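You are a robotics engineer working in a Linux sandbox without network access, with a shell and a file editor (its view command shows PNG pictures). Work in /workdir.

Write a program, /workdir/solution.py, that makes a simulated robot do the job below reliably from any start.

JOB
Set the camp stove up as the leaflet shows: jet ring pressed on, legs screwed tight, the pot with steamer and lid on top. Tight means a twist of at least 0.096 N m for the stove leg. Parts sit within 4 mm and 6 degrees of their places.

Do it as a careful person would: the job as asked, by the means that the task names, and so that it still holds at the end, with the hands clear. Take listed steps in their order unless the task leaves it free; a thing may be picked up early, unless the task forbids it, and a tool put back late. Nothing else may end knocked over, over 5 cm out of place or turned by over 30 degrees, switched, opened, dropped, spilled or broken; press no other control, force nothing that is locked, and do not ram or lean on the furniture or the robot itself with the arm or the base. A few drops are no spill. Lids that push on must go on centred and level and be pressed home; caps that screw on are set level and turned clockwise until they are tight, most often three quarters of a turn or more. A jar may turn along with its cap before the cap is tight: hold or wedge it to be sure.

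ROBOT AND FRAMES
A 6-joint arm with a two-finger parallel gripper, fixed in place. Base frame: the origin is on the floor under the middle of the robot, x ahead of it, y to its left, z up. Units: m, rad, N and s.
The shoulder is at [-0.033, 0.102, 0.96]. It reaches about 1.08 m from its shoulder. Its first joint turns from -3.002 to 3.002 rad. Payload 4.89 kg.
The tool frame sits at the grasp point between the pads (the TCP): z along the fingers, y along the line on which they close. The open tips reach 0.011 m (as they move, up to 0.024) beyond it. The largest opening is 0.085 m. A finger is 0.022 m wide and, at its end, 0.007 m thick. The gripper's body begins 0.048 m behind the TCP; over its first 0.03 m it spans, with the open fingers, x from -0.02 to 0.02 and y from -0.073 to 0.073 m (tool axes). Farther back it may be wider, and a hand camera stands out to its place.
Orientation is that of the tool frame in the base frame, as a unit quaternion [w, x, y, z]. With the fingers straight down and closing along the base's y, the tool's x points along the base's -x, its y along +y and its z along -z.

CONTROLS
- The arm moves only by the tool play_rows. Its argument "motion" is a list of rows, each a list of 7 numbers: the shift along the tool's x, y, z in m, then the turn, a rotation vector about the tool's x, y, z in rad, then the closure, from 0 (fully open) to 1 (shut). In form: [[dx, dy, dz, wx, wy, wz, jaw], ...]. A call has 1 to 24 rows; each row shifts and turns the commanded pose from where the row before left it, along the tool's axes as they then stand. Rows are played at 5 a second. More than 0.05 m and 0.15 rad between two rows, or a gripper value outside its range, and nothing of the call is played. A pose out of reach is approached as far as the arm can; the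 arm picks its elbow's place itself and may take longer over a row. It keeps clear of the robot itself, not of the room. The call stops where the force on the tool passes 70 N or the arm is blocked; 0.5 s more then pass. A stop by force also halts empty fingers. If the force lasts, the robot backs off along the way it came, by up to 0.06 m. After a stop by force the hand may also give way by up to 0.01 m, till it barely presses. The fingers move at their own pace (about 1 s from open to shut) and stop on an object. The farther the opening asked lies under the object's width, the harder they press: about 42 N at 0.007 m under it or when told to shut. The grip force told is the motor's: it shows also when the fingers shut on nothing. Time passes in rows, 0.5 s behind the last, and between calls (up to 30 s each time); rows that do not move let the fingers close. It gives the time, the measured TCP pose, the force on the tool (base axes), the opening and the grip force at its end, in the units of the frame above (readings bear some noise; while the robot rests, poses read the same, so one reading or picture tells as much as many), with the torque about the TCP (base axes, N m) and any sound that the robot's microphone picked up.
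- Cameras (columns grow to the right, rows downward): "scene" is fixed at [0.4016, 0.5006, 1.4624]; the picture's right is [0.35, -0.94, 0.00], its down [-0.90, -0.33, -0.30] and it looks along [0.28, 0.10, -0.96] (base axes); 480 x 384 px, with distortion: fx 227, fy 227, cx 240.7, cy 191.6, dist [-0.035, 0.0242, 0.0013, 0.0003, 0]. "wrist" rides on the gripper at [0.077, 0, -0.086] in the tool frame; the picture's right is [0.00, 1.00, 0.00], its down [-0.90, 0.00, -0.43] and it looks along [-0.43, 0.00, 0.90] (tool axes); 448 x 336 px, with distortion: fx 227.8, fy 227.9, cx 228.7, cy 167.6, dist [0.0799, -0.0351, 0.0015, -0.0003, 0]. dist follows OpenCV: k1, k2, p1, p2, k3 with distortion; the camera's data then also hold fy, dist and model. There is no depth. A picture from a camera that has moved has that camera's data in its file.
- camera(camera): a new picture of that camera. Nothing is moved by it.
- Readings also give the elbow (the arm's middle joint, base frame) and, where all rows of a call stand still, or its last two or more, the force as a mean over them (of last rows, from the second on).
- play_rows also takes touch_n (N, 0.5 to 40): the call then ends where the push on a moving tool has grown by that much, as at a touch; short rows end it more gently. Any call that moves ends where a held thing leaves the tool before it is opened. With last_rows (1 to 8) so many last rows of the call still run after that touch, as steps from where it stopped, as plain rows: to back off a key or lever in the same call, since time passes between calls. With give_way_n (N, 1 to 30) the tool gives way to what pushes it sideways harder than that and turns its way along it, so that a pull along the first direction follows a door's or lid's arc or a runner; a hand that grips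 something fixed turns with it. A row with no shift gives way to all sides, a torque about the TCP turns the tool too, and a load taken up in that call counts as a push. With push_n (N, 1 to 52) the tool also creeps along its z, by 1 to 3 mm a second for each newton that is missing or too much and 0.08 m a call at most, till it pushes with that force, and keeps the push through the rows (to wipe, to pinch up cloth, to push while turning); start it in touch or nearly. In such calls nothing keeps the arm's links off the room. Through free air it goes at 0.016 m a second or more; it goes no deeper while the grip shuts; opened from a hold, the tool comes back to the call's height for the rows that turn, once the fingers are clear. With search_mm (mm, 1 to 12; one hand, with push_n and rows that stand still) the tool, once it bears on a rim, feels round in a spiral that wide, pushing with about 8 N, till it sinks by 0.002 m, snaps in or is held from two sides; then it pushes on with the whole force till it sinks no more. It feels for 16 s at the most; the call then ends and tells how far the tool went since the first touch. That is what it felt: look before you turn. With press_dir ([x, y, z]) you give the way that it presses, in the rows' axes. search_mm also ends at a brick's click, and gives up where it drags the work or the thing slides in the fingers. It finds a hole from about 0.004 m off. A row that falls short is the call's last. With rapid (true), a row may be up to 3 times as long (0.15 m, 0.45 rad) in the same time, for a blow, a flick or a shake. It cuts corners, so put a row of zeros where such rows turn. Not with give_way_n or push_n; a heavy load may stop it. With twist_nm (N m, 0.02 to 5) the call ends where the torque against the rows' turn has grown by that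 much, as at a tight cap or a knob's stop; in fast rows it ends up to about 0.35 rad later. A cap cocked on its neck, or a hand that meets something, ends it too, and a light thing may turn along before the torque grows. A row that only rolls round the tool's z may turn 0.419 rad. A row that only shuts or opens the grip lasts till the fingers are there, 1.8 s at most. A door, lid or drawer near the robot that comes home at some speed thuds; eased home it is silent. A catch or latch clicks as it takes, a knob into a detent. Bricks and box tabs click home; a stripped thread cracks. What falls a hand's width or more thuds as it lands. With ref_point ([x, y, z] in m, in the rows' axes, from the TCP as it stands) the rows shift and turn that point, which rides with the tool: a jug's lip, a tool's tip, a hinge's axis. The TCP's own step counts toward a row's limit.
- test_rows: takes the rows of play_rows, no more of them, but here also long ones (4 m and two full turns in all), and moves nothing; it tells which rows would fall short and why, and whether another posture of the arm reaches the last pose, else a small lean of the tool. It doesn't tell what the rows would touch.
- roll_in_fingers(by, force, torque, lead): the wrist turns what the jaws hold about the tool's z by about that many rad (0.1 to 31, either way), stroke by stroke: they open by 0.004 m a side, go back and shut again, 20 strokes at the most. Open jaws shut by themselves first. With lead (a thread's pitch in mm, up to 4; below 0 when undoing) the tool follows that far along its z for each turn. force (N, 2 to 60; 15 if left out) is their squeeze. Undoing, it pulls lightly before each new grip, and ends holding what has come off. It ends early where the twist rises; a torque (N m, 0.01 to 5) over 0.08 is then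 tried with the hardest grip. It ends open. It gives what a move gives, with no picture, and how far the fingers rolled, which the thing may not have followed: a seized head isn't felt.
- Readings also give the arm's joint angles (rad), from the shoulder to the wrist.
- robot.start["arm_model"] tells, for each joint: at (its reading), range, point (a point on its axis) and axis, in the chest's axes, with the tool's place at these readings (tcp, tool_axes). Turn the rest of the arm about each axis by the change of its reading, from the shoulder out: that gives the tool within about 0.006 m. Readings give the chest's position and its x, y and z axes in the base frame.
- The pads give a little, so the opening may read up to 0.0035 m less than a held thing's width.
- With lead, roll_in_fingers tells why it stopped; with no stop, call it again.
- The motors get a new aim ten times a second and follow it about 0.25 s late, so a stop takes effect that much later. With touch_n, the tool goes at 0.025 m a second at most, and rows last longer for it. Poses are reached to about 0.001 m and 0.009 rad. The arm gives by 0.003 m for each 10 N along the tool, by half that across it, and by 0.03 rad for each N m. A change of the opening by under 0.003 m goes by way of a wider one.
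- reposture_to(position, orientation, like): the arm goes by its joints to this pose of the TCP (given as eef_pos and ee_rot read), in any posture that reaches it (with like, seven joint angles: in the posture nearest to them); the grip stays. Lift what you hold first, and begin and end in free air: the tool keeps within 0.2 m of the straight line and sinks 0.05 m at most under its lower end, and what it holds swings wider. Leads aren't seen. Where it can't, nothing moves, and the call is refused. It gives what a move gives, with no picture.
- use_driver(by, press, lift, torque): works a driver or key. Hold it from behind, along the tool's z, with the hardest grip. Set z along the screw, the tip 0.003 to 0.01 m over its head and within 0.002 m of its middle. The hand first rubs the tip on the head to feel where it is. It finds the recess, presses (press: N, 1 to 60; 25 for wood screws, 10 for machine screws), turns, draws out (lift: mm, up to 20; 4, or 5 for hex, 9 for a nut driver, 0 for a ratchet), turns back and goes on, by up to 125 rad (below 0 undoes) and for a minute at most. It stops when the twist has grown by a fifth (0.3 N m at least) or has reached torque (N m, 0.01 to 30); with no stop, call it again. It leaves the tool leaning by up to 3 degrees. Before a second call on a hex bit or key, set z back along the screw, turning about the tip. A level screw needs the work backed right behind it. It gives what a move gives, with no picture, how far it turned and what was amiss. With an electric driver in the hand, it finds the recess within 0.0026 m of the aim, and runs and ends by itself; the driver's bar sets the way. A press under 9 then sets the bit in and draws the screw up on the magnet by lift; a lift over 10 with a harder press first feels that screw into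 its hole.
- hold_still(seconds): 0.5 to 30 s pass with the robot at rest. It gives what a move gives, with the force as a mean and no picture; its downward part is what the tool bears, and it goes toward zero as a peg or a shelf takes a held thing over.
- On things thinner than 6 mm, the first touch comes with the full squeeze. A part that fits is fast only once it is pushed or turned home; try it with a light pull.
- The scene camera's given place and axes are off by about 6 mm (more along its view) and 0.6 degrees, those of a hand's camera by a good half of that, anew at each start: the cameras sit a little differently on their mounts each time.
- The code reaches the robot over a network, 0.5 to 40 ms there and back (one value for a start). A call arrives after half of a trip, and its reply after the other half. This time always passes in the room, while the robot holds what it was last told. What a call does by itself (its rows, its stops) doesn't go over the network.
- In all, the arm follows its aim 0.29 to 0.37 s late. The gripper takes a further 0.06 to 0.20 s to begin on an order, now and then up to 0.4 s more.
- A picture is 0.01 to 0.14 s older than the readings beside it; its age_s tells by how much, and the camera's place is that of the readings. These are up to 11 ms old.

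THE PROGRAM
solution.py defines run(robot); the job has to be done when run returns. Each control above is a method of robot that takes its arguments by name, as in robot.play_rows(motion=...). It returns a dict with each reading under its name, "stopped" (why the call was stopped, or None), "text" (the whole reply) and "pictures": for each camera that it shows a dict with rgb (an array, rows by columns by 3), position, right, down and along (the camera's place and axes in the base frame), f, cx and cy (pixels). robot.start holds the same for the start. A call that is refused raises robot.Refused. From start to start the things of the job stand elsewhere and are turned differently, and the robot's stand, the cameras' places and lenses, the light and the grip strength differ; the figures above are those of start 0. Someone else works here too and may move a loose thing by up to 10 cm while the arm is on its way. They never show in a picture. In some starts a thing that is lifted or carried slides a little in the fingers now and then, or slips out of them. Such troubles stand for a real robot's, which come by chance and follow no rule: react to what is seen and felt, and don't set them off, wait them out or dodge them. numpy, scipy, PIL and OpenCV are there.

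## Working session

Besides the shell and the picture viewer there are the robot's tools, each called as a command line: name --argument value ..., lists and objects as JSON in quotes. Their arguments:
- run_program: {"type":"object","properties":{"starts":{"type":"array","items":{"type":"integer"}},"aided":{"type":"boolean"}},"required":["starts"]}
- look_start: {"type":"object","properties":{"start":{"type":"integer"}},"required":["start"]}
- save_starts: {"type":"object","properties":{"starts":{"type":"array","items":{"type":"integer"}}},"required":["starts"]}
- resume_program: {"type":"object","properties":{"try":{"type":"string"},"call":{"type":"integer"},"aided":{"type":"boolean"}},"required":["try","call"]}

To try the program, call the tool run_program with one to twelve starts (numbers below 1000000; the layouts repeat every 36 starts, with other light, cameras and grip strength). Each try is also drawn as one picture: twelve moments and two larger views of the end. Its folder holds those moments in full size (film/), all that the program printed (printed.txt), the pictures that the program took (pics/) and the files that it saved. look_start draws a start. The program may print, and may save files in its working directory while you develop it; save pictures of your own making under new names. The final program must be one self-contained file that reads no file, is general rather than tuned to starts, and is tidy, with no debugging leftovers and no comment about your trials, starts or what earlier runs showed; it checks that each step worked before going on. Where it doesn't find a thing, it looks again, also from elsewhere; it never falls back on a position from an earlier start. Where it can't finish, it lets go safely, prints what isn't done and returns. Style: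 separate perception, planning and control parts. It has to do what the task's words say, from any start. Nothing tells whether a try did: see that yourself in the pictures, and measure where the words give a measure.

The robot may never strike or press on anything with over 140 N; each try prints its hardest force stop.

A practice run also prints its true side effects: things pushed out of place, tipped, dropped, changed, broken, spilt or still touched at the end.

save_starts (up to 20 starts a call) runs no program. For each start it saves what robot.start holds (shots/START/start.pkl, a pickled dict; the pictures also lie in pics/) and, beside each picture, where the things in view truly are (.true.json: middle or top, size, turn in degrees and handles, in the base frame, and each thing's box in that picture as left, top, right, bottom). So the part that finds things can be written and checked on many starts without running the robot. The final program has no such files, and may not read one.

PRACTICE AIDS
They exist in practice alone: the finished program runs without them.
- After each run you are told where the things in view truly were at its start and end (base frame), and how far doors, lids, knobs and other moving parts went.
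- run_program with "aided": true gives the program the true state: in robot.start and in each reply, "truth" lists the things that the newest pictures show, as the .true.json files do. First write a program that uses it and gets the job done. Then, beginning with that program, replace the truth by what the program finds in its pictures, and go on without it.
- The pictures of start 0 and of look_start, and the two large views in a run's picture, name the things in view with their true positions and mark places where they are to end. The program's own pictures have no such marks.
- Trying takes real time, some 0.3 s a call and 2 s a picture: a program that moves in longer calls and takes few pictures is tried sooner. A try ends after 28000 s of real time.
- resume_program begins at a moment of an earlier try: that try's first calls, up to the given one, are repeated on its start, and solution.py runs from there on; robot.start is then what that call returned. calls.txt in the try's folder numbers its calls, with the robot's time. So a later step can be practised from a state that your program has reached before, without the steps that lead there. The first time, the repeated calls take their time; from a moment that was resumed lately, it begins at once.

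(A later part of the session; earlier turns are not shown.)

```bash
cd /workdir; ls -la . src dev; wc -l src/*.py dev/*.py; cat dev/build.sh; cat src/a_common.py
```

```text
.:
total 80
drwxr-xr-x  9 agent agent  4096 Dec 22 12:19 .
drwxr-xr-x 22 root  root   4096 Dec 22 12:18 ..
drwxr-xr-x  2 agent agent  4096 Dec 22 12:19 dev
drwxr-xr-x  2 agent agent  4096 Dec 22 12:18 pics
drwxr-xr-x 41 agent agent  4096 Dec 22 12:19 runs
drwxr-xr-x 42 agent agent  4096 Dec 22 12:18 shots
-rw-r--r--  1 agent agent 43083 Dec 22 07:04 solution.py
drwxr-xr-x  2 agent agent  4096 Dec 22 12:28 src
drwxr-xr-x  3 agent agent  4096 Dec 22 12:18 start0
drwxr-xr-x  2 agent agent  4096 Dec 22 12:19 v

dev:
total 980
drwxr-xr-x 2 agent agent   4096 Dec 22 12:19 .
drwxr-xr-x 9 agent agent   4096 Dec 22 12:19 ..
-rw-r--r-- 1 agent agent   2199 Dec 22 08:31 aid_eyes.py
-rwxr-xr-x 1 agent agent    525 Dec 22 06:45 build.sh
-rw-r--r-- 1 agent agent   1385 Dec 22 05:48 cam.py
-rw-r--r-- 1 agent agent   2478 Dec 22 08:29 cols.py
-rw-r--r-- 1 agent agent    176 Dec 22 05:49 corr9.npy
-rw-r--r-- 1 agent agent   2285 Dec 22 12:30 data.py
-rw-r--r-- 1 agent agent   1685 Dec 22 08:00 events.py
-rw-r--r-- 1 agent agent 878177 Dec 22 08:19 evid.pkl
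-rw-r--r-- 1 agent agent   1477 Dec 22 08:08 evid.py
-rw-r--r-- 1 agent agent    749 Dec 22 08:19 evshow.py
-rw-r--r-- 1 agent agent   2067 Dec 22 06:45 fake.py
-rw-r--r-- 1 agent agent   1135 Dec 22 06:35 lay.py
-rw-r--r-- 1 agent agent   1915 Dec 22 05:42 lib0.py
-rw-r--r-- 1 agent agent   2934 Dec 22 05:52 lib1.py
-rw-r--r-- 1 agent agent   2666 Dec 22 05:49 meas.py
-rw-r--r-- 1 agent agent    863 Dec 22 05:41 mont.py
-rw-r--r-- 1 agent agent   2333 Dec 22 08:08 mounts.pkl
-rw-r--r-- 1 agent agent    919 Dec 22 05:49 orth.py
-rw-r--r-- 1 agent agent    172 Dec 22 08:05 over.py
-rw-r--r-- 1 agent agent   2823 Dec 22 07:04 rec.py
-rw-r--r-- 1 agent agent   1677 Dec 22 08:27 rims.py
-rw-r--r-- 1 agent agent    592 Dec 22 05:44 show.py
-rw-r--r-- 1 agent agent    812 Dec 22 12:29 t1.py
-rw-r--r-- 1 agent agent    812 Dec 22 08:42 t_blob.py
-rw-r--r-- 1 agent agent   1914 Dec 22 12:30 t_surv.py
-rw-r--r-- 1 agent agent   1254 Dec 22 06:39 t_survey.py
-rw-r--r-- 1 agent agent   3622 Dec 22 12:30 t_track.py
-rw-r--r-- 1 agent agent   1507 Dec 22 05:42 tab.py
-rw-r--r-- 1 agent agent   1496 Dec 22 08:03 truemount.py

src:
total 92
drwxr-xr-x 2 agent agent  4096 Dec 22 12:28 .
drwxr-xr-x 9 agent agent  4096 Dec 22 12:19 ..
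-rw-r--r-- 1 agent agent  6462 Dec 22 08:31 a_common.py
-rw-r--r-- 1 agent agent 18833 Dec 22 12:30 b1_vision.py
-rw-r--r-- 1 agent agent 16627 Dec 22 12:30 b2_eyes.py
-rw-r--r-- 1 agent agent 14716 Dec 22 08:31 c_planning.py
-rw-r--r-- 1 agent agent  5596 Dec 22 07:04 d_control.py
-rw-r--r-- 1 agent agent 11396 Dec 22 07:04 e_job.py
   167 src/a_common.py
   328 src/b1_vision.py
   288 src/b2_eyes.py
   300 src/c_planning.py
   125 src/d_control.py
   262 src/e_job.py
    37 dev/aid_eyes.py
    25 dev/cam.py
    33 dev/cols.py
    37 dev/data.py
    23 dev/events.py
    22 dev/evid.py
    10 dev/evshow.py
    32 dev/fake.py
    19 dev/lay.py
    40 dev/lib0.py
    52 dev/lib1.py
    50 dev/meas.py
    16 dev/mont.py
    19 dev/orth.py
     3 dev/over.py
    40 dev/rec.py
    24 dev/rims.py
    12 dev/show.py
    17 dev/t1.py
    14 dev/t_blob.py
    24 dev/t_surv.py
    24 dev/t_survey.py
    51 dev/t_track.py
    29 dev/tab.py
    26 dev/truemount.py
  2149 total
#!/bin/bash
# build.sh truth|rec|final
cd /workdir
case $1 in
 truth) cat src/a_common.py dev/aid_eyes.py <(echo "Eyes=TruthEyes") src/c_planning.py src/d_control.py src/e_job.py dev/rec.py > solution.py;;
 rec) for f in src/[a-e]_*.py; do cat $f; echo; done | cat - dev/rec.py > solution.py;;
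 final) python3 - <<'P'
import glob
open('solution.py','w').write('\n\n\n'.join(open(f).read().strip('\n') for f in sorted(glob.glob('src/[a-e]_*.py')))+'\n')
P
;;
esac
python3 -c "import ast;ast.parse(open('solution.py').read())"
"""Assemble the camp stove: burner, wick, jet ring, legs, shield, trivet, pot, steamer and lid.

The file has five parts: geometry and part data, perception, planning, control, and the job itself.
Lengths are in m, angles in rad, and places in the robot's base frame unless said otherwise.
"""
from dataclasses import dataclass, field, replace
from functools import cached_property

import cv2
import numpy as np
from scipy.optimize import least_squares
from scipy.spatial.transform import Rotation

# ======================================================================================
# Geometry and part data
# ======================================================================================

MM = 0.001
UP = np.array([0.0, 0.0, 1.0])
FINGERS_DOWN = np.diag([-1.0, 1.0, -1.0])
FULL_OPENING = 0.0853
THIRDS = np.arange(3) * 2 * np.pi / 3


def rotation(vector):
    return Rotation.from_rotvec(vector).as_matrix()


def heading(angle):
    """Level unit vector(s) at this angle from the base's x."""
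    return np.stack([np.cos(angle), np.sin(angle), np.zeros_like(angle, dtype=float)], -1)


def wrap(angle, period=2 * np.pi):
    return (angle + period / 2) % period - period / 2


def level_distance(a, b):
    return float(np.hypot(a[0] - b[0], a[1] - b[1]))


def finger_reach(opening):
    """How far the finger tips stand beyond the TCP; they ride on a parallelogram."""
    return np.sqrt(0.05715 ** 2 - (opening / 2 - 0.0049) ** 2) - 0.03254


@dataclass(frozen=True)
class Pose:
    """A tool pose. The camera trails the heading `yaw`; `lean` swings the finger tips towards it.

    The yaw is not wrapped, so that it also tells how far the last joint is wound up.
    """
    p: np.ndarray
    yaw: float
    lean: float = 0.0

    @property
    def R(self):
        return rotation(self.yaw * UP) @ rotation([0, -self.lean, 0]) @ FINGERS_DOWN

    def shifted(self, by):
        return replace(self, p=self.p + by)

    def at_height(self, z):
        return self.shifted((z - self.p[2]) * UP)

    def towards(self, other, share):
        return Pose(self.p + share * (other.p - self.p), self.yaw + share * (other.yaw - self.yaw),
                    self.lean + share * (other.lean - self.lean))


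@dataclass(frozen=True)
class Kind:
    """What is known about a part. Heights count from its underside, `seat` from the table."""
    name: str
    radius: float
    height: float
    width: float = 0.0    # between the pads when gripped
    tips: float = 0.0     # height at which the finger tips grip it
    offset: float = 0.0   # from its axis to the middle between the pads, along the closing line
    seat: float = 0.0     # height of its underside in the finished stove
    entry: float = 0.0    # height over the seat at which it first meets what guides it
    slack: float = 0.0    # height over the seat at which it counts as put in


def _kind(name, **sizes):
    return Kind(name, **{key: value * MM for key, value in sizes.items()})


FOOT = _kind("stove foot", radius=68, height=18, width=5.5, tips=13.5, offset=65.2)
STUD = _kind("stud", radius=3, height=11, seat=12)
EASEL = _kind("leaflet", radius=210, height=265)
HOLDER = _kind("leg holder", radius=24, height=5)
BURNER = _kind("burner", radius=28, height=36, width=56, tips=12, seat=12, entry=7, slack=2.5)
WICK = _kind("wick tube", radius=16.5, height=40, width=33, tips=28, seat=16, entry=32, slack=12)
RING = _kind("jet ring", radius=28.5, height=20, width=57, tips=4, seat=40, entry=10, slack=2.5)
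LEG = _kind("leg", radius=8, height=88, width=16, tips=53, seat=16, entry=8, slack=3)
SHIELD = _kind("wind shield", radius=60, height=58, width=3, tips=34, offset=58.5, seat=12, entry=88, slack=2.5)
TRIVET = _kind("trivet", radius=55, height=10, width=75.3, tips=1.5, offset=17.3, seat=82, entry=18, slack=3)
POT = _kind("pot", radius=39.5, height=66, width=79, tips=42, seat=92, entry=8, slack=2)
STEAMER = _kind("steamer", radius=39.5, height=40, width=79, tips=28, seat=132, entry=26, slack=3)
LID = _kind("lid", radius=40.5, height=27, width=18, tips=11, seat=165, entry=7, slack=2.5)

STUD_CIRCLE = 46 * MM
PEG_SPACING = 48 * MM
LEG_THREAD = 4 * MM
LEG_SHOULDER = 70 * MM
NOMINAL_TABLE = 0.74
EASEL_DEPTH, EASEL_SLOPE = 0.193, np.radians(35)


@dataclass(frozen=True)
class Thing:
    """A part somewhere: `p` is the middle of its underside, and R's z is its axis.

    R's x points to a stud of the foot, to an eye of the trivet, along the holder and into the leaflet.
    """
    kind: Kind
    p: np.ndarray
    R: np.ndarray = field(default_factory=lambda: np.eye(3))

    @property
    def yaw(self):
        return float(np.arctan2(self.R[1, 0], self.R[0, 0]))

    @property
    def tilt(self):
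        return float(np.arccos(np.clip(self.R[2, 2], -1, 1)))

    def moved(self, dx=0.0, dy=0.0, turn=0.0, dz=0.0):
        return Thing(self.kind, self.p + (dx, dy, dz), rotation(turn * UP) @ self.R)

    def carried_by(self, p, R):
        """The same thing, given in a frame that stands at p and is turned by R."""
        return Thing(self.kind, p + R @ self.p, R @ self.R)

    def seen_from(self, p, R):
        return Thing(self.kind, R.T @ (self.p - p), R.T @ self.R)


@dataclass
class Scene:
    """Where everything is believed to be."""
    table: float = NOMINAL_TABLE
    loose: dict = field(default_factory=dict)    # kind -> Thing standing on the table, foot and holder included
    fitted: list = field(default_factory=list)   # parts on the stove, in the foot's frame
    pegs: list = field(default_factory=lambda: [-1, 0, 1])  # pegs of the holder that still bear a leg
    easel: Thing = None                          # the leaflet: p is the middle of its front edge
    clutter: np.ndarray = field(default_factory=lambda: np.zeros((0, 2)))  # spots covered by other things

    def stove(self):
        foot = self.loose[FOOT]
        return [foot] + [part.carried_by(foot.p, foot.R) for part in self.fitted]

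    def leg_on_peg(self, peg):
        holder = self.loose[HOLDER]
        return Thing(LEG, np.array([peg * PEG_SPACING, 0, HOLDER.height])).carried_by(holder.p, holder.R)

    def things(self):
        found = [thing for kind, thing in self.loose.items() if kind is not FOOT]
        legs = [self.leg_on_peg(peg) for peg in self.pegs] if HOLDER in self.loose else []
        return found + legs + (self.stove() if FOOT in self.loose else [])


class Setback(Exception):
    """A step did not work, but may be tried again."""
```

```bash
cd /workdir; cat src/e_job.py; cat dev/rec.py
```

```text
# ======================================================================================
# The job
# ======================================================================================

class Assembly:
    """Puts the parts on one after the other, and checks each before it goes on."""

    TRIES = 4
    TIGHT = 0.11  # N m; a leg counts as tight from 0.096

    def __init__(self, robot):
        self.arm = Arm(robot)
        self.kinematics = Kinematics(robot.start)
        self.scene = Scene()
        self.planner = Planner(self.kinematics, self.scene)
        self.eyes = Eyes(self.scene)
        self.load = None  # the part in the fingers, in the tool frame
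        self.to_do = [BURNER, WICK, RING, LEG, LEG, LEG, SHIELD, TRIVET, POT, STEAMER, LID]

    # ---- looking

    def travel(self, goal):
        opening = self.arm.opening if self.load else FULL_OPENING
        self.arm.move(*self.planner.route(self.arm.aim, goal, opening, self.load))

    def look(self):
        return self.eyes.take(self.arm.picture(), self.arm.pose.p, self.arm.R, self.arm.opening)

    def look_at(self, point, turn=0.0, lean=0.0, distance=0.22):
        self.travel(self.planner.view(point, self.kinematics.azimuth(point) + turn, lean, distance))
        return self.look()

    def survey(self):
        wanted = {FOOT} | {HOLDER if kind is LEG else kind for kind in self.to_do}
        views = []
        for shift in (0.0, 0.2, -0.2):
            for pose in self.planner.survey_poses(self.arm.aim, shift):
                self.arm.move(self.kinematics.pulled_in(self.arm.aim.at_height(pose.p[2])), pose)
                views.append(self.look())
            missing = wanted - self.eyes.survey(views, wanted)
            if not missing:
                return views
        raise Setback("not found: " + ", ".join(sorted(kind.name for kind in missing)))

    def calibrate(self, views):
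        foot = self.scene.loose[FOOT].p + FOOT.height * UP
        close = [self.look_at(foot, turn, lean) for turn, lean in ((-1.4, 0.0), (0.0, 0.25), (1.4, 0.0), (0.0, -0.2))]
        self.eyes.calibrate(views, close)

    def find_again(self, kind):
        """Look for a thing that is not where it was, first nearby and then everywhere."""
        last = self.scene.loose[kind].p
        for turn in (0.0, 0.8):
            if self.eyes.search(kind, last, self.look_at(last, turn, distance=0.36)):
                return
        if self.load:
            raise Setback(f"the {kind.name} is not where it was")
        self.survey()

    # ---- picking

    def next_peg(self):
        return min(self.scene.pegs, key=lambda peg: level_distance(self.scene.leg_on_peg(peg).p,
                                                                    self.kinematics.shoulder))

    def source(self, kind):
        return self.scene.leg_on_peg(self.next_peg()) if kind is LEG else self.scene.loose[kind]

    def approach(self, kind, avoid):
        """Hover over the part, having seen it from there; returns the grasp."""
        stand = HOLDER if kind is LEG else kind
        for _ in range(6):
            before = self.source(kind)
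            grasp = self.planner.grasp(before, avoid)
            self.travel(grasp.shifted(look_height(kind) * UP))
            if not self.eyes.update(stand, self.look()):
                self.find_again(stand)
                continue
            now = self.source(kind)
            turn = wrap(now.yaw - before.yaw, THIRDS[1]) if kind is TRIVET else 0.0
            if level_distance(now.p, before.p) < 6 * MM and abs(turn) < 0.15:
                return grasp_pose(now, grasp.yaw + turn, grasp.lean)
        raise Setback(f"the {kind.name} was not seen well enough to grip it")

    def close_on(self, kind, grasp):
        """Come down round a part and grip it. If that fails the hand ends open above it."""
        arm, above = self.arm, kind.height - kind.tips + 5 * MM
        arm.set_opening(approach_opening(kind), wait=False)
        arm.move(grasp.at_height(arm.aim.p[2]))
        arm.settle(grasp.shifted(above * UP), tolerance=MM)
        if not arm.lower(above, force=5) or arm.pose.p[2] < grasp.p[2] + 1.5 * MM:
            arm.set_opening(0.0)
            if -4 * MM < arm.opening - kind.width < 3 * MM and arm.opening > MM:
                return True
            arm.set_opening(approach_opening(kind))
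        arm.move(grasp.shifted(look_height(kind) * UP))
        return False

    def pick(self, kind):
        avoid = []
        for _ in range(3):
            self.arm.set_opening(FULL_OPENING, wait=False)
            grasp = self.approach(kind, avoid)
            thing = self.source(kind)
            if self.close_on(kind, grasp):
                break
            avoid.append(grasp.yaw)
        else:
            raise Setback(f"the {kind.name} could not be gripped")
        load = thing.seen_from(self.arm.pose.p, self.arm.R)
        self.load = replace(load, p=np.array([load.p[0], thing.seen_from(grasp.p, grasp.R).p[1], load.p[2]]))
        if kind is LEG:
            self.scene.pegs.remove(self.next_peg())
        else:
            del self.scene.loose[kind]
        self.arm.move(self.arm.aim.shifted(max(20 * MM, look_height(kind) / 2) * UP), step=12 * MM)

    # ---- placing

    def next_seat(self, kind):
        """Where the part belongs, in the foot's frame. Legs go on from the farthest stud."""
        if kind is not LEG:
            return kind.seat * UP
        foot = self.scene.loose[FOOT]
        free = [seat for seat in STUD_CIRCLE * heading(THIRDS) + LEG.seat * UP
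                if all(level_distance(seat, part.p) > 0.02 for part in self.scene.fitted)]
        return max(free, key=lambda seat: level_distance(foot.p + foot.R @ seat, self.kinematics.shoulder))

    def place_of(self, seat):
        foot = self.scene.loose[FOOT]
        return foot.p + foot.R @ seat

    def held(self):
        return self.load.carried_by(self.arm.pose.p, self.arm.R)

    def measure_load(self, view):
        seen = self.eyes.in_hand(self.held(), view) if self.arm.opening > self.load.kind.width / 3 else None
        if seen is None:
            raise Setback(f"the {self.load.kind.name} is not in the fingers as it should be")
        self.load = seen.seen_from(self.arm.pose.p, self.arm.R)

    def line_up(self, seat):
        """Bring the held part to just over its guide, having measured both it and the stove."""
        kind = self.load.kind

        def goal(yaw, height):
            yaw = aligned_yaw(self.load, self.scene.loose[FOOT], yaw)
            return placing_pose(self.load, self.place_of(seat) + (kind.entry + height) * UP, yaw)

        for _ in range(5):
            yaw = self.planner.placement(self.load, self.place_of(seat))
            before = goal(yaw, HOVER)
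            self.travel(self.kinematics.pulled_in(before))
            view = self.look()
            self.measure_load(view)
            if not self.eyes.update(FOOT, view, self.held()):
                self.find_again(FOOT)
            elif np.linalg.norm(goal(yaw, HOVER).p - before.p) < 10 * MM:
                break
        else:
            raise Setback("the stove was not seen well enough")
        for _ in range(3):
            before = goal(yaw, 5 * MM)
            self.arm.settle(before)
            self.measure_load(self.look())
            if level_distance(goal(yaw, 5 * MM).p, before.p) < 0.7 * MM:
                break

    def over_seat(self, seat):
        return self.held().p[2] - self.place_of(seat)[2]

    def insert(self, seat):
        """Lower the held part until it sits; if it catches, feel for the way in or line up anew."""
        kind, arm = self.load.kind, self.arm
        for _ in range(3):
            self.line_up(seat)
            arm.sounds = ""
            arm.lower(self.over_seat(seat) + 4 * MM, force=3)
            if self.over_seat(seat) > kind.slack:
                arm.feel_in()
            if kind in (RING, LID):
                arm.lower(self.over_seat(seat) + 6 * MM, force=12 if kind is RING else 6, step=2 * MM)
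            if self.over_seat(seat) < kind.slack:
                return
            arm.move(arm.aim.shifted((kind.entry + 15 * MM - self.over_seat(seat)) * UP), step=15 * MM)
        raise Setback(f"the {kind.name} does not go in")

    def let_go(self):
        kind, self.load = self.load.kind, None
        self.arm.set_opening(release_opening(kind))

    def withdraw(self, kind):
        clear = self.arm.aim.shifted((kind.height - kind.tips + 12 * MM) * UP)
        self.arm.move(clear, self.kinematics.pulled_in(clear.shifted(25 * MM * UP)), step=25 * MM)
        self.arm.set_opening(FULL_OPENING)

    def screw_tight(self, seat):
        """Run the leg down its thread, then twist it with the full grip until the torque stays up."""
        arm, axis = self.arm, self.place_of(seat)
        height = axis[2] + LEG.tips + finger_reach(LEG.width)
        arm.move(Pose(np.array([*axis[:2], height]), arm.aim.yaw))
        for _ in range(5):
            if not arm.spin(31, 0.13):
                arm.spin(10, 0.13)
            middle = self.kinematics.posture(arm.aim)[0]
            upright = Pose(arm.aim.p, arm.aim.yaw)
            arm.move(upright, replace(upright, yaw=max(upright.yaw, middle - 1.0)))
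            arm.set_opening(0.0)
            if arm.opening < LEG.width / 2:
                raise Setback("the leg is not on its stud")
            torques = []
            for _ in range(12):
                torques.append(arm.twist(0.06))
                if len(torques) >= 6 and np.mean(torques[-5:]) >= self.TIGHT:
                    arm.set_opening(release_opening(LEG))
                    return
                if len(torques) >= 6 and np.mean(torques[-4:]) < 0.04:
                    break
            arm.set_opening(release_opening(LEG))
        raise Setback("the leg does not come tight")

    def bring_foot_within_reach(self):
        """Legs are screwed with the hand upright, so a far foot is pulled a little nearer."""
        plan = self.planner.foot_shift()
        if plan is None:
            return
        grasp, shift = plan
        self.travel(grasp.shifted(0.07 * UP))
        if self.close_on(FOOT, grasp):
            self.arm.move(self.arm.aim.shifted(shift), step=5 * MM)
            self.arm.set_opening(approach_opening(FOOT))
            self.arm.move(self.arm.aim.shifted(0.07 * UP))
            foot = self.scene.loose[FOOT]
            self.scene.loose[FOOT] = replace(foot, p=foot.p + shift)
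        self.arm.set_opening(FULL_OPENING, wait=False)
        if not self.eyes.update(FOOT, self.look_at(self.scene.loose[FOOT].p)):
            self.find_again(FOOT)

    def install(self, kind):
        self.pick(kind)
        seat = self.next_seat(kind)
        self.insert(seat)
        self.let_go()
        if kind is LEG:
            self.screw_tight(seat)
            seat = seat - LEG_THREAD * UP
        self.withdraw(kind)
        self.scene.fitted.append(Thing(kind, seat))
        self.eyes.update(FOOT, self.look())

    def run(self):
        self.calibrate(self.survey())
        while self.to_do:
            if self.to_do.count(LEG) == 3 and self.to_do[0] is LEG:
                self.bring_foot_within_reach()
            self.install(self.to_do[0])
            self.to_do.pop(0)
        self.look_at(self.scene.loose[FOOT].p + 0.1 * UP, distance=0.3)


def run(robot):
    Assembly(robot).run()
import pickle as _pk, sys as _sys, traceback as _tb, time as _time
np.set_printoptions(suppress=True,precision=1,linewidth=200)
class _Rec:
    def __init__(s,r): s.r=r; s.start=r.start; s.Refused=r.Refused; s.shots=[]; s.log=open('log.txt','w'); s.last={k:v for k,v in r.start.items() if k!='pictures'}; s.n=0; s.job=None
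    def where(s):
        f=_sys._getframe(2); names=[]
        while f:
            o=f.f_locals.get('self')
            if type(o).__name__=='Assembly': s.job=o; names.append(f.f_code.co_name)
            f=f.f_back
        k=s.job.to_do[0].name if s.job and s.job.to_do else '-'
        return k,[n for n in names[::-1] if n not in('run','install','look','<listcomp>')]
    def __getattr__(s,name):
        def call(**k):
            kind,w=s.where(); o=getattr(s.r,name)(**k); s.n+=1
            if name=='camera':
                pic=o['pictures'][k['camera']]; j=s.job
                state=dict(load=j.load and (j.load.kind.name,j.load.p,j.load.R),loose={a.name:(b.p,b.R) for a,b in j.scene.loose.items()},fitted=[(t.kind.name,t.p) for t in j.scene.fitted],pegs=list(j.scene.pegs),table=j.scene.table) if j else None
                s.shots.append((kind+':'+'/'.join(w),dict(pic),{**s.last,'truth':o.get('truth'),'state':state,'call':s.n}))
                pic['truth']=o.get('truth')
                tr=[(t['name'][-6:],t['centre'],t['foot_top_z'][0],t['yaw'],t['tilt']) for t in o.get('truth') or [] if kind.split()[-1] in t['name'] or 'foot' in t['name']]
                print(s.n,'PIC',len(s.shots)-1,kind,'/'.join(w),tr,file=s.log)
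            else:
                s.last={a:b for a,b in o.items() if a not in('pictures','truth')}
                ex={a:b for a,b in o.items() if a not in('stopped','text','clock','eef_pos','ee_rot','wrist_force','wrist_torque','width','gripper_force','joint angles','elbow',"joints allow a turn about the tool's z of",'chest position','chest axes','truth','pictures','mean force')}
                opt={a:b for a,b in k.items() if a not in('motion','press_dir')}
                print(s.n,o['clock'],kind,'/'.join(w),len(k.get('motion',[])),opt or '',np.array(o['eef_pos'])*1000,'q6',o['joint angles'][-1],'F',o['wrist_force'],'T',o['wrist_torque'][2],'w',round(o['width']*1000,1),(o['stopped'] or '')[:60],{a:b for a,b in ex.items() if not a.startswith('stopped')} or '',file=s.log)
            s.log.flush(); return o
        return call
_run=run
def run(robot):
    global _LOG
    r=_Rec(robot); _LOG=r.log
    try: _run(r)
    except Exception as e:
        print('EXC',r.n,repr(e)[:200]); print(_tb.format_exc(),file=r.log)
        try:
            a=r.job.arm; a.picture(); a.move(r.job.kinematics.pulled_in(a.aim.at_height(1.03))); a.picture()
        except Exception: pass
    finally: r.log.close(); _pk.dump(r.shots,open('shots.pkl','wb'))
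```

```bash
cd /workdir; cat src/b1_vision.py
```

```text
# ======================================================================================
# Perception: pictures, the parts' outlines, and fitting the one to the other
# ======================================================================================

@dataclass(frozen=True)
class Shape:
    """How a part looks, in mm and in its own frame."""
    spots: tuple         # points on its surface that have its colour
    colour: tuple        # ranges of log red/green, log blue/green and log brightness, against the table's
    least: float = 0.2   # the likeness from which it counts as seen
    blob: tuple = ()     # (inner radius, outer radius, height) of the patch that it makes from afar
    tubes: tuple = ()    # (x, y, inner radius, outer radius, bottom, top): solids that hide things
    rims: tuple = ()     # (x, y, radius, height): circles that show as edges
    sides: tuple = ()    # (x, y, radius, bottom, top): cylinders whose flanks show as edges
    lines: tuple = ()    # (from, to): straight edges
    symmetry: float = 0  # the turn after which it looks the same; zero if it is round


def _on_axis(*rows):
    return tuple((0, 0, *row) for row in rows)


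def _threefold(distances, *rows):
    return tuple((*(distance * heading(angle))[:2], *row) for angle in THIRDS for distance in distances for row in rows)


def _circles(*rows):
    return tuple(r * heading(angle) + z * UP for r, z in rows for angle in np.arange(12) * np.pi / 6)


def _polygon(*corners):
    return tuple(zip(corners, corners[1:] + corners[:1]))


TABLE_COLOUR = ((-0.05, 0.05), (-0.06, 0.05), (-2.0, 1.0))
TABLE_BESIDE_RED = ((-0.05, 0.2), (-0.08, 0.06), (-2.0, 0.15))
STEEL = ((0.0, 0.15), (0.02, 0.17), (-1.5, 1.5))
RED = ((0.35, 4.0), (-0.3, 0.25), (-4.0, 0.5))
SHAPES = {
    FOOT: Shape(
        _circles((15, 12), (39, 12), (53, 12), (65, 16)), ((-0.12, 0.01), (-0.3, -0.07), (-2.0, 0.25)), 0.26,
        blob=(0, 66, 14), tubes=_on_axis((0, 68, 0, 12), (62.5, 67.6, 12, 16), (29.3, 32.4, 12, 17)),
        rims=_on_axis((68, 0.4), (67.6, 16.2), (62.4, 15.8), (32.3, 17.2))),
    STUD: Shape(
        _circles((1.5, 11)), STEEL,
        tubes=_on_axis((0, 3, 0, 11)), rims=_on_axis((3, 0.3), (2.8, 10.7)), sides=_on_axis((3, 0, 11))),
    EASEL: Shape(
        tuple((0.7 * z, y, z) for y in (-206, -200, -105, 0, 105, 200, 206) for z in (9, 45, 90, 160)),
        ((0.04, 0.2), (-0.01, 0.15), (-0.2, 2.0)), 0.15,
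        lines=_polygon((0, 211, 3), (0, -211, 3), (184, -211, 265), (184, 211, 265)), symmetry=2 * np.pi),
    HOLDER: Shape(
        tuple((x, y, 5) for x in (-63, -56, -24, 24, 56, 63) for y in (-18, -12, 12, 18)),
        ((0.08, 0.2), (-0.14, -0.01), (-0.8, 0.4)), 0.25,
        blob=(0, 60, 5), lines=_polygon((68, 24, 5), (-68, 24, 5), (-68, -24, 5), (68, -24, 5)), symmetry=np.pi),
    BURNER: Shape(
        _circles((21, 36), (26, 29), (28, 14), (17.5, 22)), ((0.1, 0.58), (-2.5, -0.22), (-2.5, 0.5)), 0.35,
        blob=(0, 28, 28), tubes=_on_axis((17.5, 27.8, 1, 28), (17.5, 24.5, 28, 35.5), (0, 27.8, 1, 4)),
        rims=_on_axis((27.9, 1.2), (27.7, 28.1), (24.6, 36.1), (17.4, 35.4)), sides=_on_axis((28, 1, 28))),
    WICK: Shape(
        _circles((13, 40), (16.5, 25)), ((0.03, 0.2), (-0.2, 0.12), (-0.8, 2.0)), 0.26,
        blob=(0, 16, 35), tubes=_on_axis((9, 16.5, 0, 40)),
        rims=_on_axis((16.4, 0.3), (16.4, 40.2), (8.9, 40)), sides=_on_axis((16.5, 0, 40))),
    RING: Shape(
        _circles((16, 20), (24, 20)), ((0.3, 0.85), (-0.7, -0.14), (-1.8, 0.6)), 0.33,
        blob=(10, 28, 18), tubes=_on_axis((10.8, 28.5, 0.5, 20)),
        rims=_on_axis((28.5, 0.6), (28.4, 20.1), (10.8, 20.1)), sides=_on_axis((28.5, 0.5, 20))),
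    LEG: Shape(
        _circles((2, 88), (6, 70)), ((-0.1, 0.3), (-0.1, 0.2), (-2.0, 2.0)), 0.15,
        tubes=_on_axis((0, 8, 1, 70), (0, 4, 70, 87.4)),
        rims=_on_axis((8, 1), (7.9, 70.1), (3.9, 87.4)), sides=_on_axis((8, 1, 70), (4, 70, 87))),
    SHIELD: Shape(
        _circles((58.5, 58), (57, 45), (60, 45)), STEEL, 0.28,
        blob=(54, 63, 50), tubes=_on_axis((57, 60, 0.5, 58)),
        rims=_on_axis((60, 0.3), (56.9, 0.7), (59.9, 58.1), (57, 58.1)), sides=_on_axis((60, 0, 58))),
    TRIVET: Shape(
        _circles((15.5, 10)) + _threefold((25, 32, 39, 53), (10,)), ((0.02, 0.16), (0.03, 0.19), (-2.0, -0.45)), 0.2,
        blob=(9, 23, 8), symmetry=THIRDS[1],
        tubes=(_on_axis((11, 20, 0.5, 10)) + _threefold((46,), (5, 9, 0.5, 10))
               + _threefold((21, 25, 29, 33, 37), (0, 3.7, 0.5, 10))),
        rims=(_on_axis((10.9, 10), (20.1, 10), (11.1, 0.8), (20, 0.5))
              + _threefold((46,), (8.9, 10), (5, 9.7), (8.9, 0.5))),
        lines=tuple([rotation(angle * UP) @ (x, y, z) for x in (21, 37)]
                    for angle in THIRDS for y in (-3.7, 3.7) for z in (0.5, 10))),
    POT: Shape(
        _circles((38, 66), (36.5, 45), (39.5, 33), (20, 4)), RED, 0.4,
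        blob=(0, 40, 55), tubes=_on_axis((36.5, 39.5, 1.3, 66), (0, 39.5, 1.3, 4)),
        rims=_on_axis((39.5, 1.4), (39.3, 66.2), (36.5, 65.9)), sides=_on_axis((39.5, 1.4, 66))),
    STEAMER: Shape(
        _circles((36, 40), (32.2, 25), (20, 4)), STEEL, 0.28,
        blob=(0, 39, 35), tubes=_on_axis((32.2, 35, 1, 26.5), (32.2, 39.5, 26.5, 40), (0, 35, 1, 4)),
        rims=_on_axis((35, 1.1), (39.4, 26.5), (39.4, 40.1), (32.2, 39.8)), sides=_on_axis((39.5, 26.5, 40))),
    LID: Shape(
        _circles((20, 10), (34, 10)), RED, 0.44,
        blob=(10, 40, 10), tubes=_on_axis((0, 40.5, 7, 9), (0, 8.7, 9, 26)),
        rims=_on_axis((40.5, 9), (8.6, 10), (8.7, 25.9)), sides=_on_axis((8.8, 10, 26))),
}


def outline(thing, eye, spacing):
    """Points along a thing's edges as they show from the eye, and the edges' directions, in its own frame."""
    shape, step = SHAPES[thing.kind], spacing / MM
    eye = thing.R.T @ (eye - thing.p) / MM
    lines, points, directions = list(shape.lines), [], []
    for x, y, radius, z in shape.rims:
        angles = np.linspace(0, 2 * np.pi, max(10, int(2 * np.pi * radius / step)), endpoint=False)
        points.append([x, y, z] + radius * heading(angles))
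        directions.append(heading(angles + np.pi / 2))
    for x, y, radius, bottom, top in shape.sides:
        distance = level_distance(eye, (x, y))
        if distance > 1.5 * radius:
            for flank in np.arctan2(eye[1] - y, eye[0] - x) + np.array([-1, 1]) * np.arccos(radius / distance):
                lines.append([[x, y, z] + radius * heading(flank) for z in (bottom, top)])
    for start, end in np.array(lines, float).reshape(-1, 2, 3):
        length = np.linalg.norm(end - start)
        count = max(2, int(length / step))
        points.append(start + np.outer((np.arange(count) + 0.5) / count, end - start))
        directions.append(np.tile((end - start) / length, (count, 1)))
    return np.vstack(points) * MM, np.vstack(directions)


def hidden(points, eye, thing, margin):
    """Which points the thing hides from the eye, if it were thicker by the margin."""
    covered, grow = np.zeros(len(points), bool), margin / MM
    sights, middle = points - eye, thing.p + thing.kind.height / 2 * thing.R[:, 2] - eye
    passing = np.linalg.norm(np.cross(sights, middle), axis=1) / np.linalg.norm(sights, axis=1)
    if passing.min() > np.hypot(thing.kind.radius, thing.kind.height / 2) + 2 * abs(margin):
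        return covered
    start = (points - thing.p) @ thing.R / MM
    ray = thing.R.T @ (eye - thing.p) / MM - start
    rise = np.where(abs(ray[:, 2]) < 1e-6, 1e-6, ray[:, 2])
    for x, y, inner, outer, bottom, top in SHAPES[thing.kind].tubes:
        first, last = np.clip(np.sort([(z - start[:, 2]) / rise for z in (bottom - grow, top + grow)], axis=0), 0, 1)
        across = start[:, :2] - (x, y)
        nearest = np.clip(-(across * ray[:, :2]).sum(1) / ((ray[:, :2] ** 2).sum(1) + 1e-9), first, last)
        least, *ends = (np.linalg.norm(across + share[:, None] * ray[:, :2], axis=1) for share in (nearest, first, last))
        covered |= (last > first) & (least < outer + grow) & ((np.maximum(*ends) > inner - grow) | (inner == 0))
    return covered


def finger_solids(opening):
    """Corner points (tool frame) of convex solids that together cover the gripper."""
    pad, tip = opening / 2 / MM, finger_reach(opening) / MM
    finger = [[(11, pad, tip), (11, pad + 7, tip), (11, pad, tip - 38), (11, pad + 9, tip - 38)],
              [(14, pad + 2, tip - 38), (14, pad + 16, tip - 38), (14, pad + 22, tip - 52), (14, pad, tip - 52)],
              [(20, pad + 1, tip - 48), (20, pad + 12, tip - 48), (20, 24, -72), (20, 8, -72)],
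              [(14, pad + 16, tip - 43), (14, pad + 26, tip - 50), (14, 66, -72), (14, 45, -72)]]
    solids = [[(sx * x, side * y, z) for x, y, z in solid for sx in (-1, 1)] for solid in finger for side in (-1, 1)]
    return [np.array(solid) * MM for solid in solids]


def contrast(change):
    """A relative change of red, green and blue, with its hue stressed: shadows change the brightness alone."""
    grey = change.mean(-1, keepdims=True)
    return grey + 5 * (change - grey)


@dataclass
class Camera:
    """What is learnt about the hand camera at the start of the job."""
    shift: np.ndarray = field(default_factory=lambda: np.zeros(3))  # from its given place, in its own axes
    turn: np.ndarray = field(default_factory=lambda: np.eye(3))     # from its given axes
    tint: np.ndarray = None                                         # log red/green and blue/green of the table


class View:
    """A picture from the hand camera, with the maps of edges and colours that parts are matched against."""

    DIRECTIONS = 8

    def __init__(self, picture, tool_p, tool_R, opening, camera):
        self.rgb, self.tool_p, self.tool_R, self.camera = picture["rgb"], tool_p, tool_R, camera
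        self.height, self.width = self.rgb.shape[:2]
        self._p = np.array(picture["position"], float)
        self._R = Rotation.from_matrix(np.array([picture[axis] for axis in ("right", "down", "along")]).T).as_matrix()
        self._focal = np.array([picture["f"], picture.get("fy", picture["f"])])
        self._centre = np.array([picture["cx"], picture["cy"]])
        self._distortion = picture.get("dist", [0.0] * 5)
        self.smooth = cv2.GaussianBlur(self.rgb.astype(np.float32), (0, 0), 0.7)
        tones = np.log(self.smooth + 4)
        self.brightness, self.hues = tones[..., 1], tones[..., ::2] - tones[..., 1:2]
        self.edges = self._edge_maps()
        self.clear = self._clear_of_fingers(opening)

    @property
    def eye(self):
        return self._p + self._R @ self.camera.shift

    def project(self, points):
        local = (points - self.eye) @ (self._R @ self.camera.turn)
        depth = np.maximum(local[..., 2], 0.01)
        x, y = local[..., 0] / depth, local[..., 1] / depth
        k1, k2, p1, p2, k3 = self._distortion
        r2 = np.minimum(x * x + y * y, 2.0)
        scale = 1 + r2 * (k1 + r2 * (k2 + r2 * k3))
        return self._centre + self._focal * np.stack([x * scale + 2 * p1 * x * y + p2 * (r2 + 2 * x * x),
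                                                      y * scale + 2 * p2 * x * y + p1 * (r2 + 2 * y * y)], -1)

    def pixels(self, points):
        """The rows and columns at which points show; those outside fall on the frame, which is never clear."""
        place = np.clip(np.rint(self.project(points)), 0, (self.width - 1, self.height - 1)).astype(int)
        return place[..., 1], place[..., 0]

    def normals(self, points, directions):
        along = self.project(points + 0.2 * MM * directions) - self.project(points)
        return along[..., ::-1] * (-1, 1) / (np.linalg.norm(along, axis=-1, keepdims=True) + 1e-9)

    def _edge_maps(self):
        """For each direction across an edge, how clearly each pixel lies on such an edge (0 to 1)."""
        level = cv2.blur(self.smooth, (5, 5)) + 20
        dx, dy = (contrast(cv2.Sobel(self.smooth, cv2.CV_32F, *order, scale=1 / 8) / level)
                  for order in ((1, 0), (0, 1)))
        slopes = np.stack([np.linalg.norm(dx * np.cos(angle) + dy * np.sin(angle), axis=2)
                           for angle in np.arange(self.DIRECTIONS) * np.pi / self.DIRECTIONS], -1).astype(np.float32)
        steepest = cv2.dilate(slopes.max(2), np.ones((5, 5)))[..., None]
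        return np.maximum(slopes - np.roll(slopes, self.DIRECTIONS // 2, 2), 0) / (steepest + 0.04)

    def _clear_of_fingers(self, opening):
        clear = np.zeros((self.height, self.width), np.uint8)
        clear[3:-16, 3:-3] = 1
        for solid in finger_solids(opening):
            corners = np.rint(self.project(self.tool_p + solid @ self.tool_R.T)).astype(np.int32)
            cv2.fillConvexPoly(clear, cv2.convexHull(corners), 0)
        return cv2.erode(clear, np.ones((5, 5))).astype(bool)

    @cached_property
    def colours(self):
        """Hues and brightness against those of the table round about."""
        hues = self.hues - self.camera.tint
        table = ((np.linalg.norm(hues, axis=2) < 0.07) & self.clear & (self.smooth[..., 1] > 35)).astype(np.float32)
        usual = np.average(self.brightness, weights=table + 1e-6)
        total, share = (cv2.GaussianBlur(image, (0, 0), 25) for image in (table * self.brightness, table))
        return np.dstack([hues, self.brightness - (total + 1e-4 * usual) / (share + 1e-4)])

    def has_colour(self, points, colour):
        (low, high), pixels = np.array(colour).T, self.pixels(points)
        return ((self.colours[pixels] > low) & (self.colours[pixels] < high)).all(-1) & self.clear[pixels]

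    def shows(self, points, things, owner=None):
        """Which points are in sight. Those that lie on the owner may graze it."""
        shows = self.clear[self.pixels(points)]
        for thing in things:
            if shows.any():
                shows[shows] = ~hidden(points[shows], self.eye, thing, -0.3 * MM if thing is owner else 0.7 * MM)
        return shows

    def visible_outline(self, thing, others=(), spacing=2 * MM):
        """The part of a thing's outline that shows here, in its own frame."""
        points, directions = outline(thing, self.eye, spacing)
        shows = self.shows(thing.p + points @ thing.R.T, [thing, *others], thing)
        return points[shows], directions[shows]

    def visible_spots(self, thing, others=()):
        spots = thing.p + MM * np.array(SHAPES[thing.kind].spots) @ thing.R.T
        return spots[self.shows(spots, [thing, *others], thing)]

    def edge_evidence(self, points, directions, shifts):
        """How clearly an edge shows at each point (columns) for each shift (rows), and whether it is in sight."""
        normals, pixels = self.normals(points, directions), self.pixels(points + shifts[:, None])
        bins = np.rint(np.arctan2(normals[:, 1], normals[:, 0]) * self.DIRECTIONS / np.pi).astype(int)
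        return self.edges[(*pixels, bins % self.DIRECTIONS)] * self.clear[pixels], self.clear[pixels]

    def nearest_edges(self, points, directions, reach):
        """For each outline point: the pixel of the best edge within reach across it, the normal, and a weight."""
        centres, normals = self.project(points), self.normals(points, directions)
        steps = np.arange(-reach - 1, reach + 1.01, 0.5)
        probes = (centres[:, None] + steps[:, None] * normals[:, None]).astype(np.float32)
        profile = cv2.remap(self.smooth, probes[..., 0], probes[..., 1], cv2.INTER_CUBIC)
        change = (profile[:, 2:] - profile[:, :-2]) / (profile.mean(1, keepdims=True) + 20)
        slope = np.linalg.norm(contrast(change), axis=2)
        before, middle, after = slope[:, :-2], slope[:, 1:-1], slope[:, 2:]
        peaks = np.where((middle >= before) & (middle > after), middle, 0)
        offsets = steps[2:-2] + 0.25 * (before - after) / np.minimum(before - 2 * middle + after, -1e-6)
        best = np.arange(len(points)), (peaks * np.exp(-(steps[2:-2] / reach) ** 2)).argmax(1)
        weights = peaks[best] ** 2 / (peaks[best] ** 2 + 0.06 ** 2)
        return centres + np.clip(offsets[best], -reach, reach)[:, None] * normals, normals, weights


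def fit(views, arrange, spread, others=(), reaches=(3.0, 2.0, 1.5), start=None):
    """The small changes x for which the things arrange(x) best match the edges in the views.

    `spread` tells how large each change is likely to be, and `others` are things that may hide them.
    """
    spread = np.asarray(spread, float)
    x = np.zeros(len(spread)) if start is None else np.asarray(start, float)
    for reach in reaches:
        things, marks = arrange(x), []
        for view in views:
            for index, thing in enumerate(things):
                points, directions = view.visible_outline(thing, [*things, *others])
                if len(points):
                    found = view.nearest_edges(thing.p + points @ thing.R.T, directions @ thing.R.T, reach)
                    marks.append((view, index, points, *found))
        if not marks:
            break

        def misses(changes):
            moved = arrange(changes)
            return np.concatenate([((view.project(moved[i].p + points @ moved[i].R.T) - edge) * normal).sum(1)
                                   for view, i, points, edge, normal, _ in marks])

        miss, trust = misses(x), 0.25 * np.concatenate([mark[-1] for mark in marks])
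        slopes = np.stack([(misses(x + 0.01 * nudge) - miss) / 0.01 for nudge in np.diag(spread)], 1)
        step = np.zeros(len(x))
        for _ in range(6):
            weights = trust / (1 + ((miss + slopes @ step) / (0.3 * reach)) ** 2)
            step = -np.linalg.solve(slopes.T @ (weights[:, None] * slopes) + np.eye(len(x)),
                                    slopes.T @ (weights * miss) + x / spread)
        x = x + step * spread
    return x


def likeness(view, things, others, shifts, spacing):
    """How much the view looks like the things at each shift, from 0 to 1, and how many outline points tell so."""
    edges, seen, coloured, spots = (np.zeros(len(shifts)) for _ in range(4))
    for thing in things:
        points, directions = view.visible_outline(thing, [*things, *others], spacing)
        evidence, clear = view.edge_evidence(thing.p + points @ thing.R.T, directions @ thing.R.T, shifts)
        edges, seen = edges + evidence.sum(1), seen + clear.sum(1)
        surface = view.visible_spots(thing, [*things, *others]) + shifts[:, None]
        coloured += view.has_colour(surface, SHAPES[thing.kind].colour).sum(1)
        spots += view.clear[view.pixels(surface)].sum(1)
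    return edges / np.maximum(seen, 1) * np.sqrt((coloured + 1) / (spots + 2)), seen


def square(reach, step):
    """A square grid of level shifts."""
    line = np.arange(-round(reach / step), round(reach / step) + 1) * step
    return np.stack(np.meshgrid(line, line, [0.0], indexing="ij"), -1)[:, :, 0]
```

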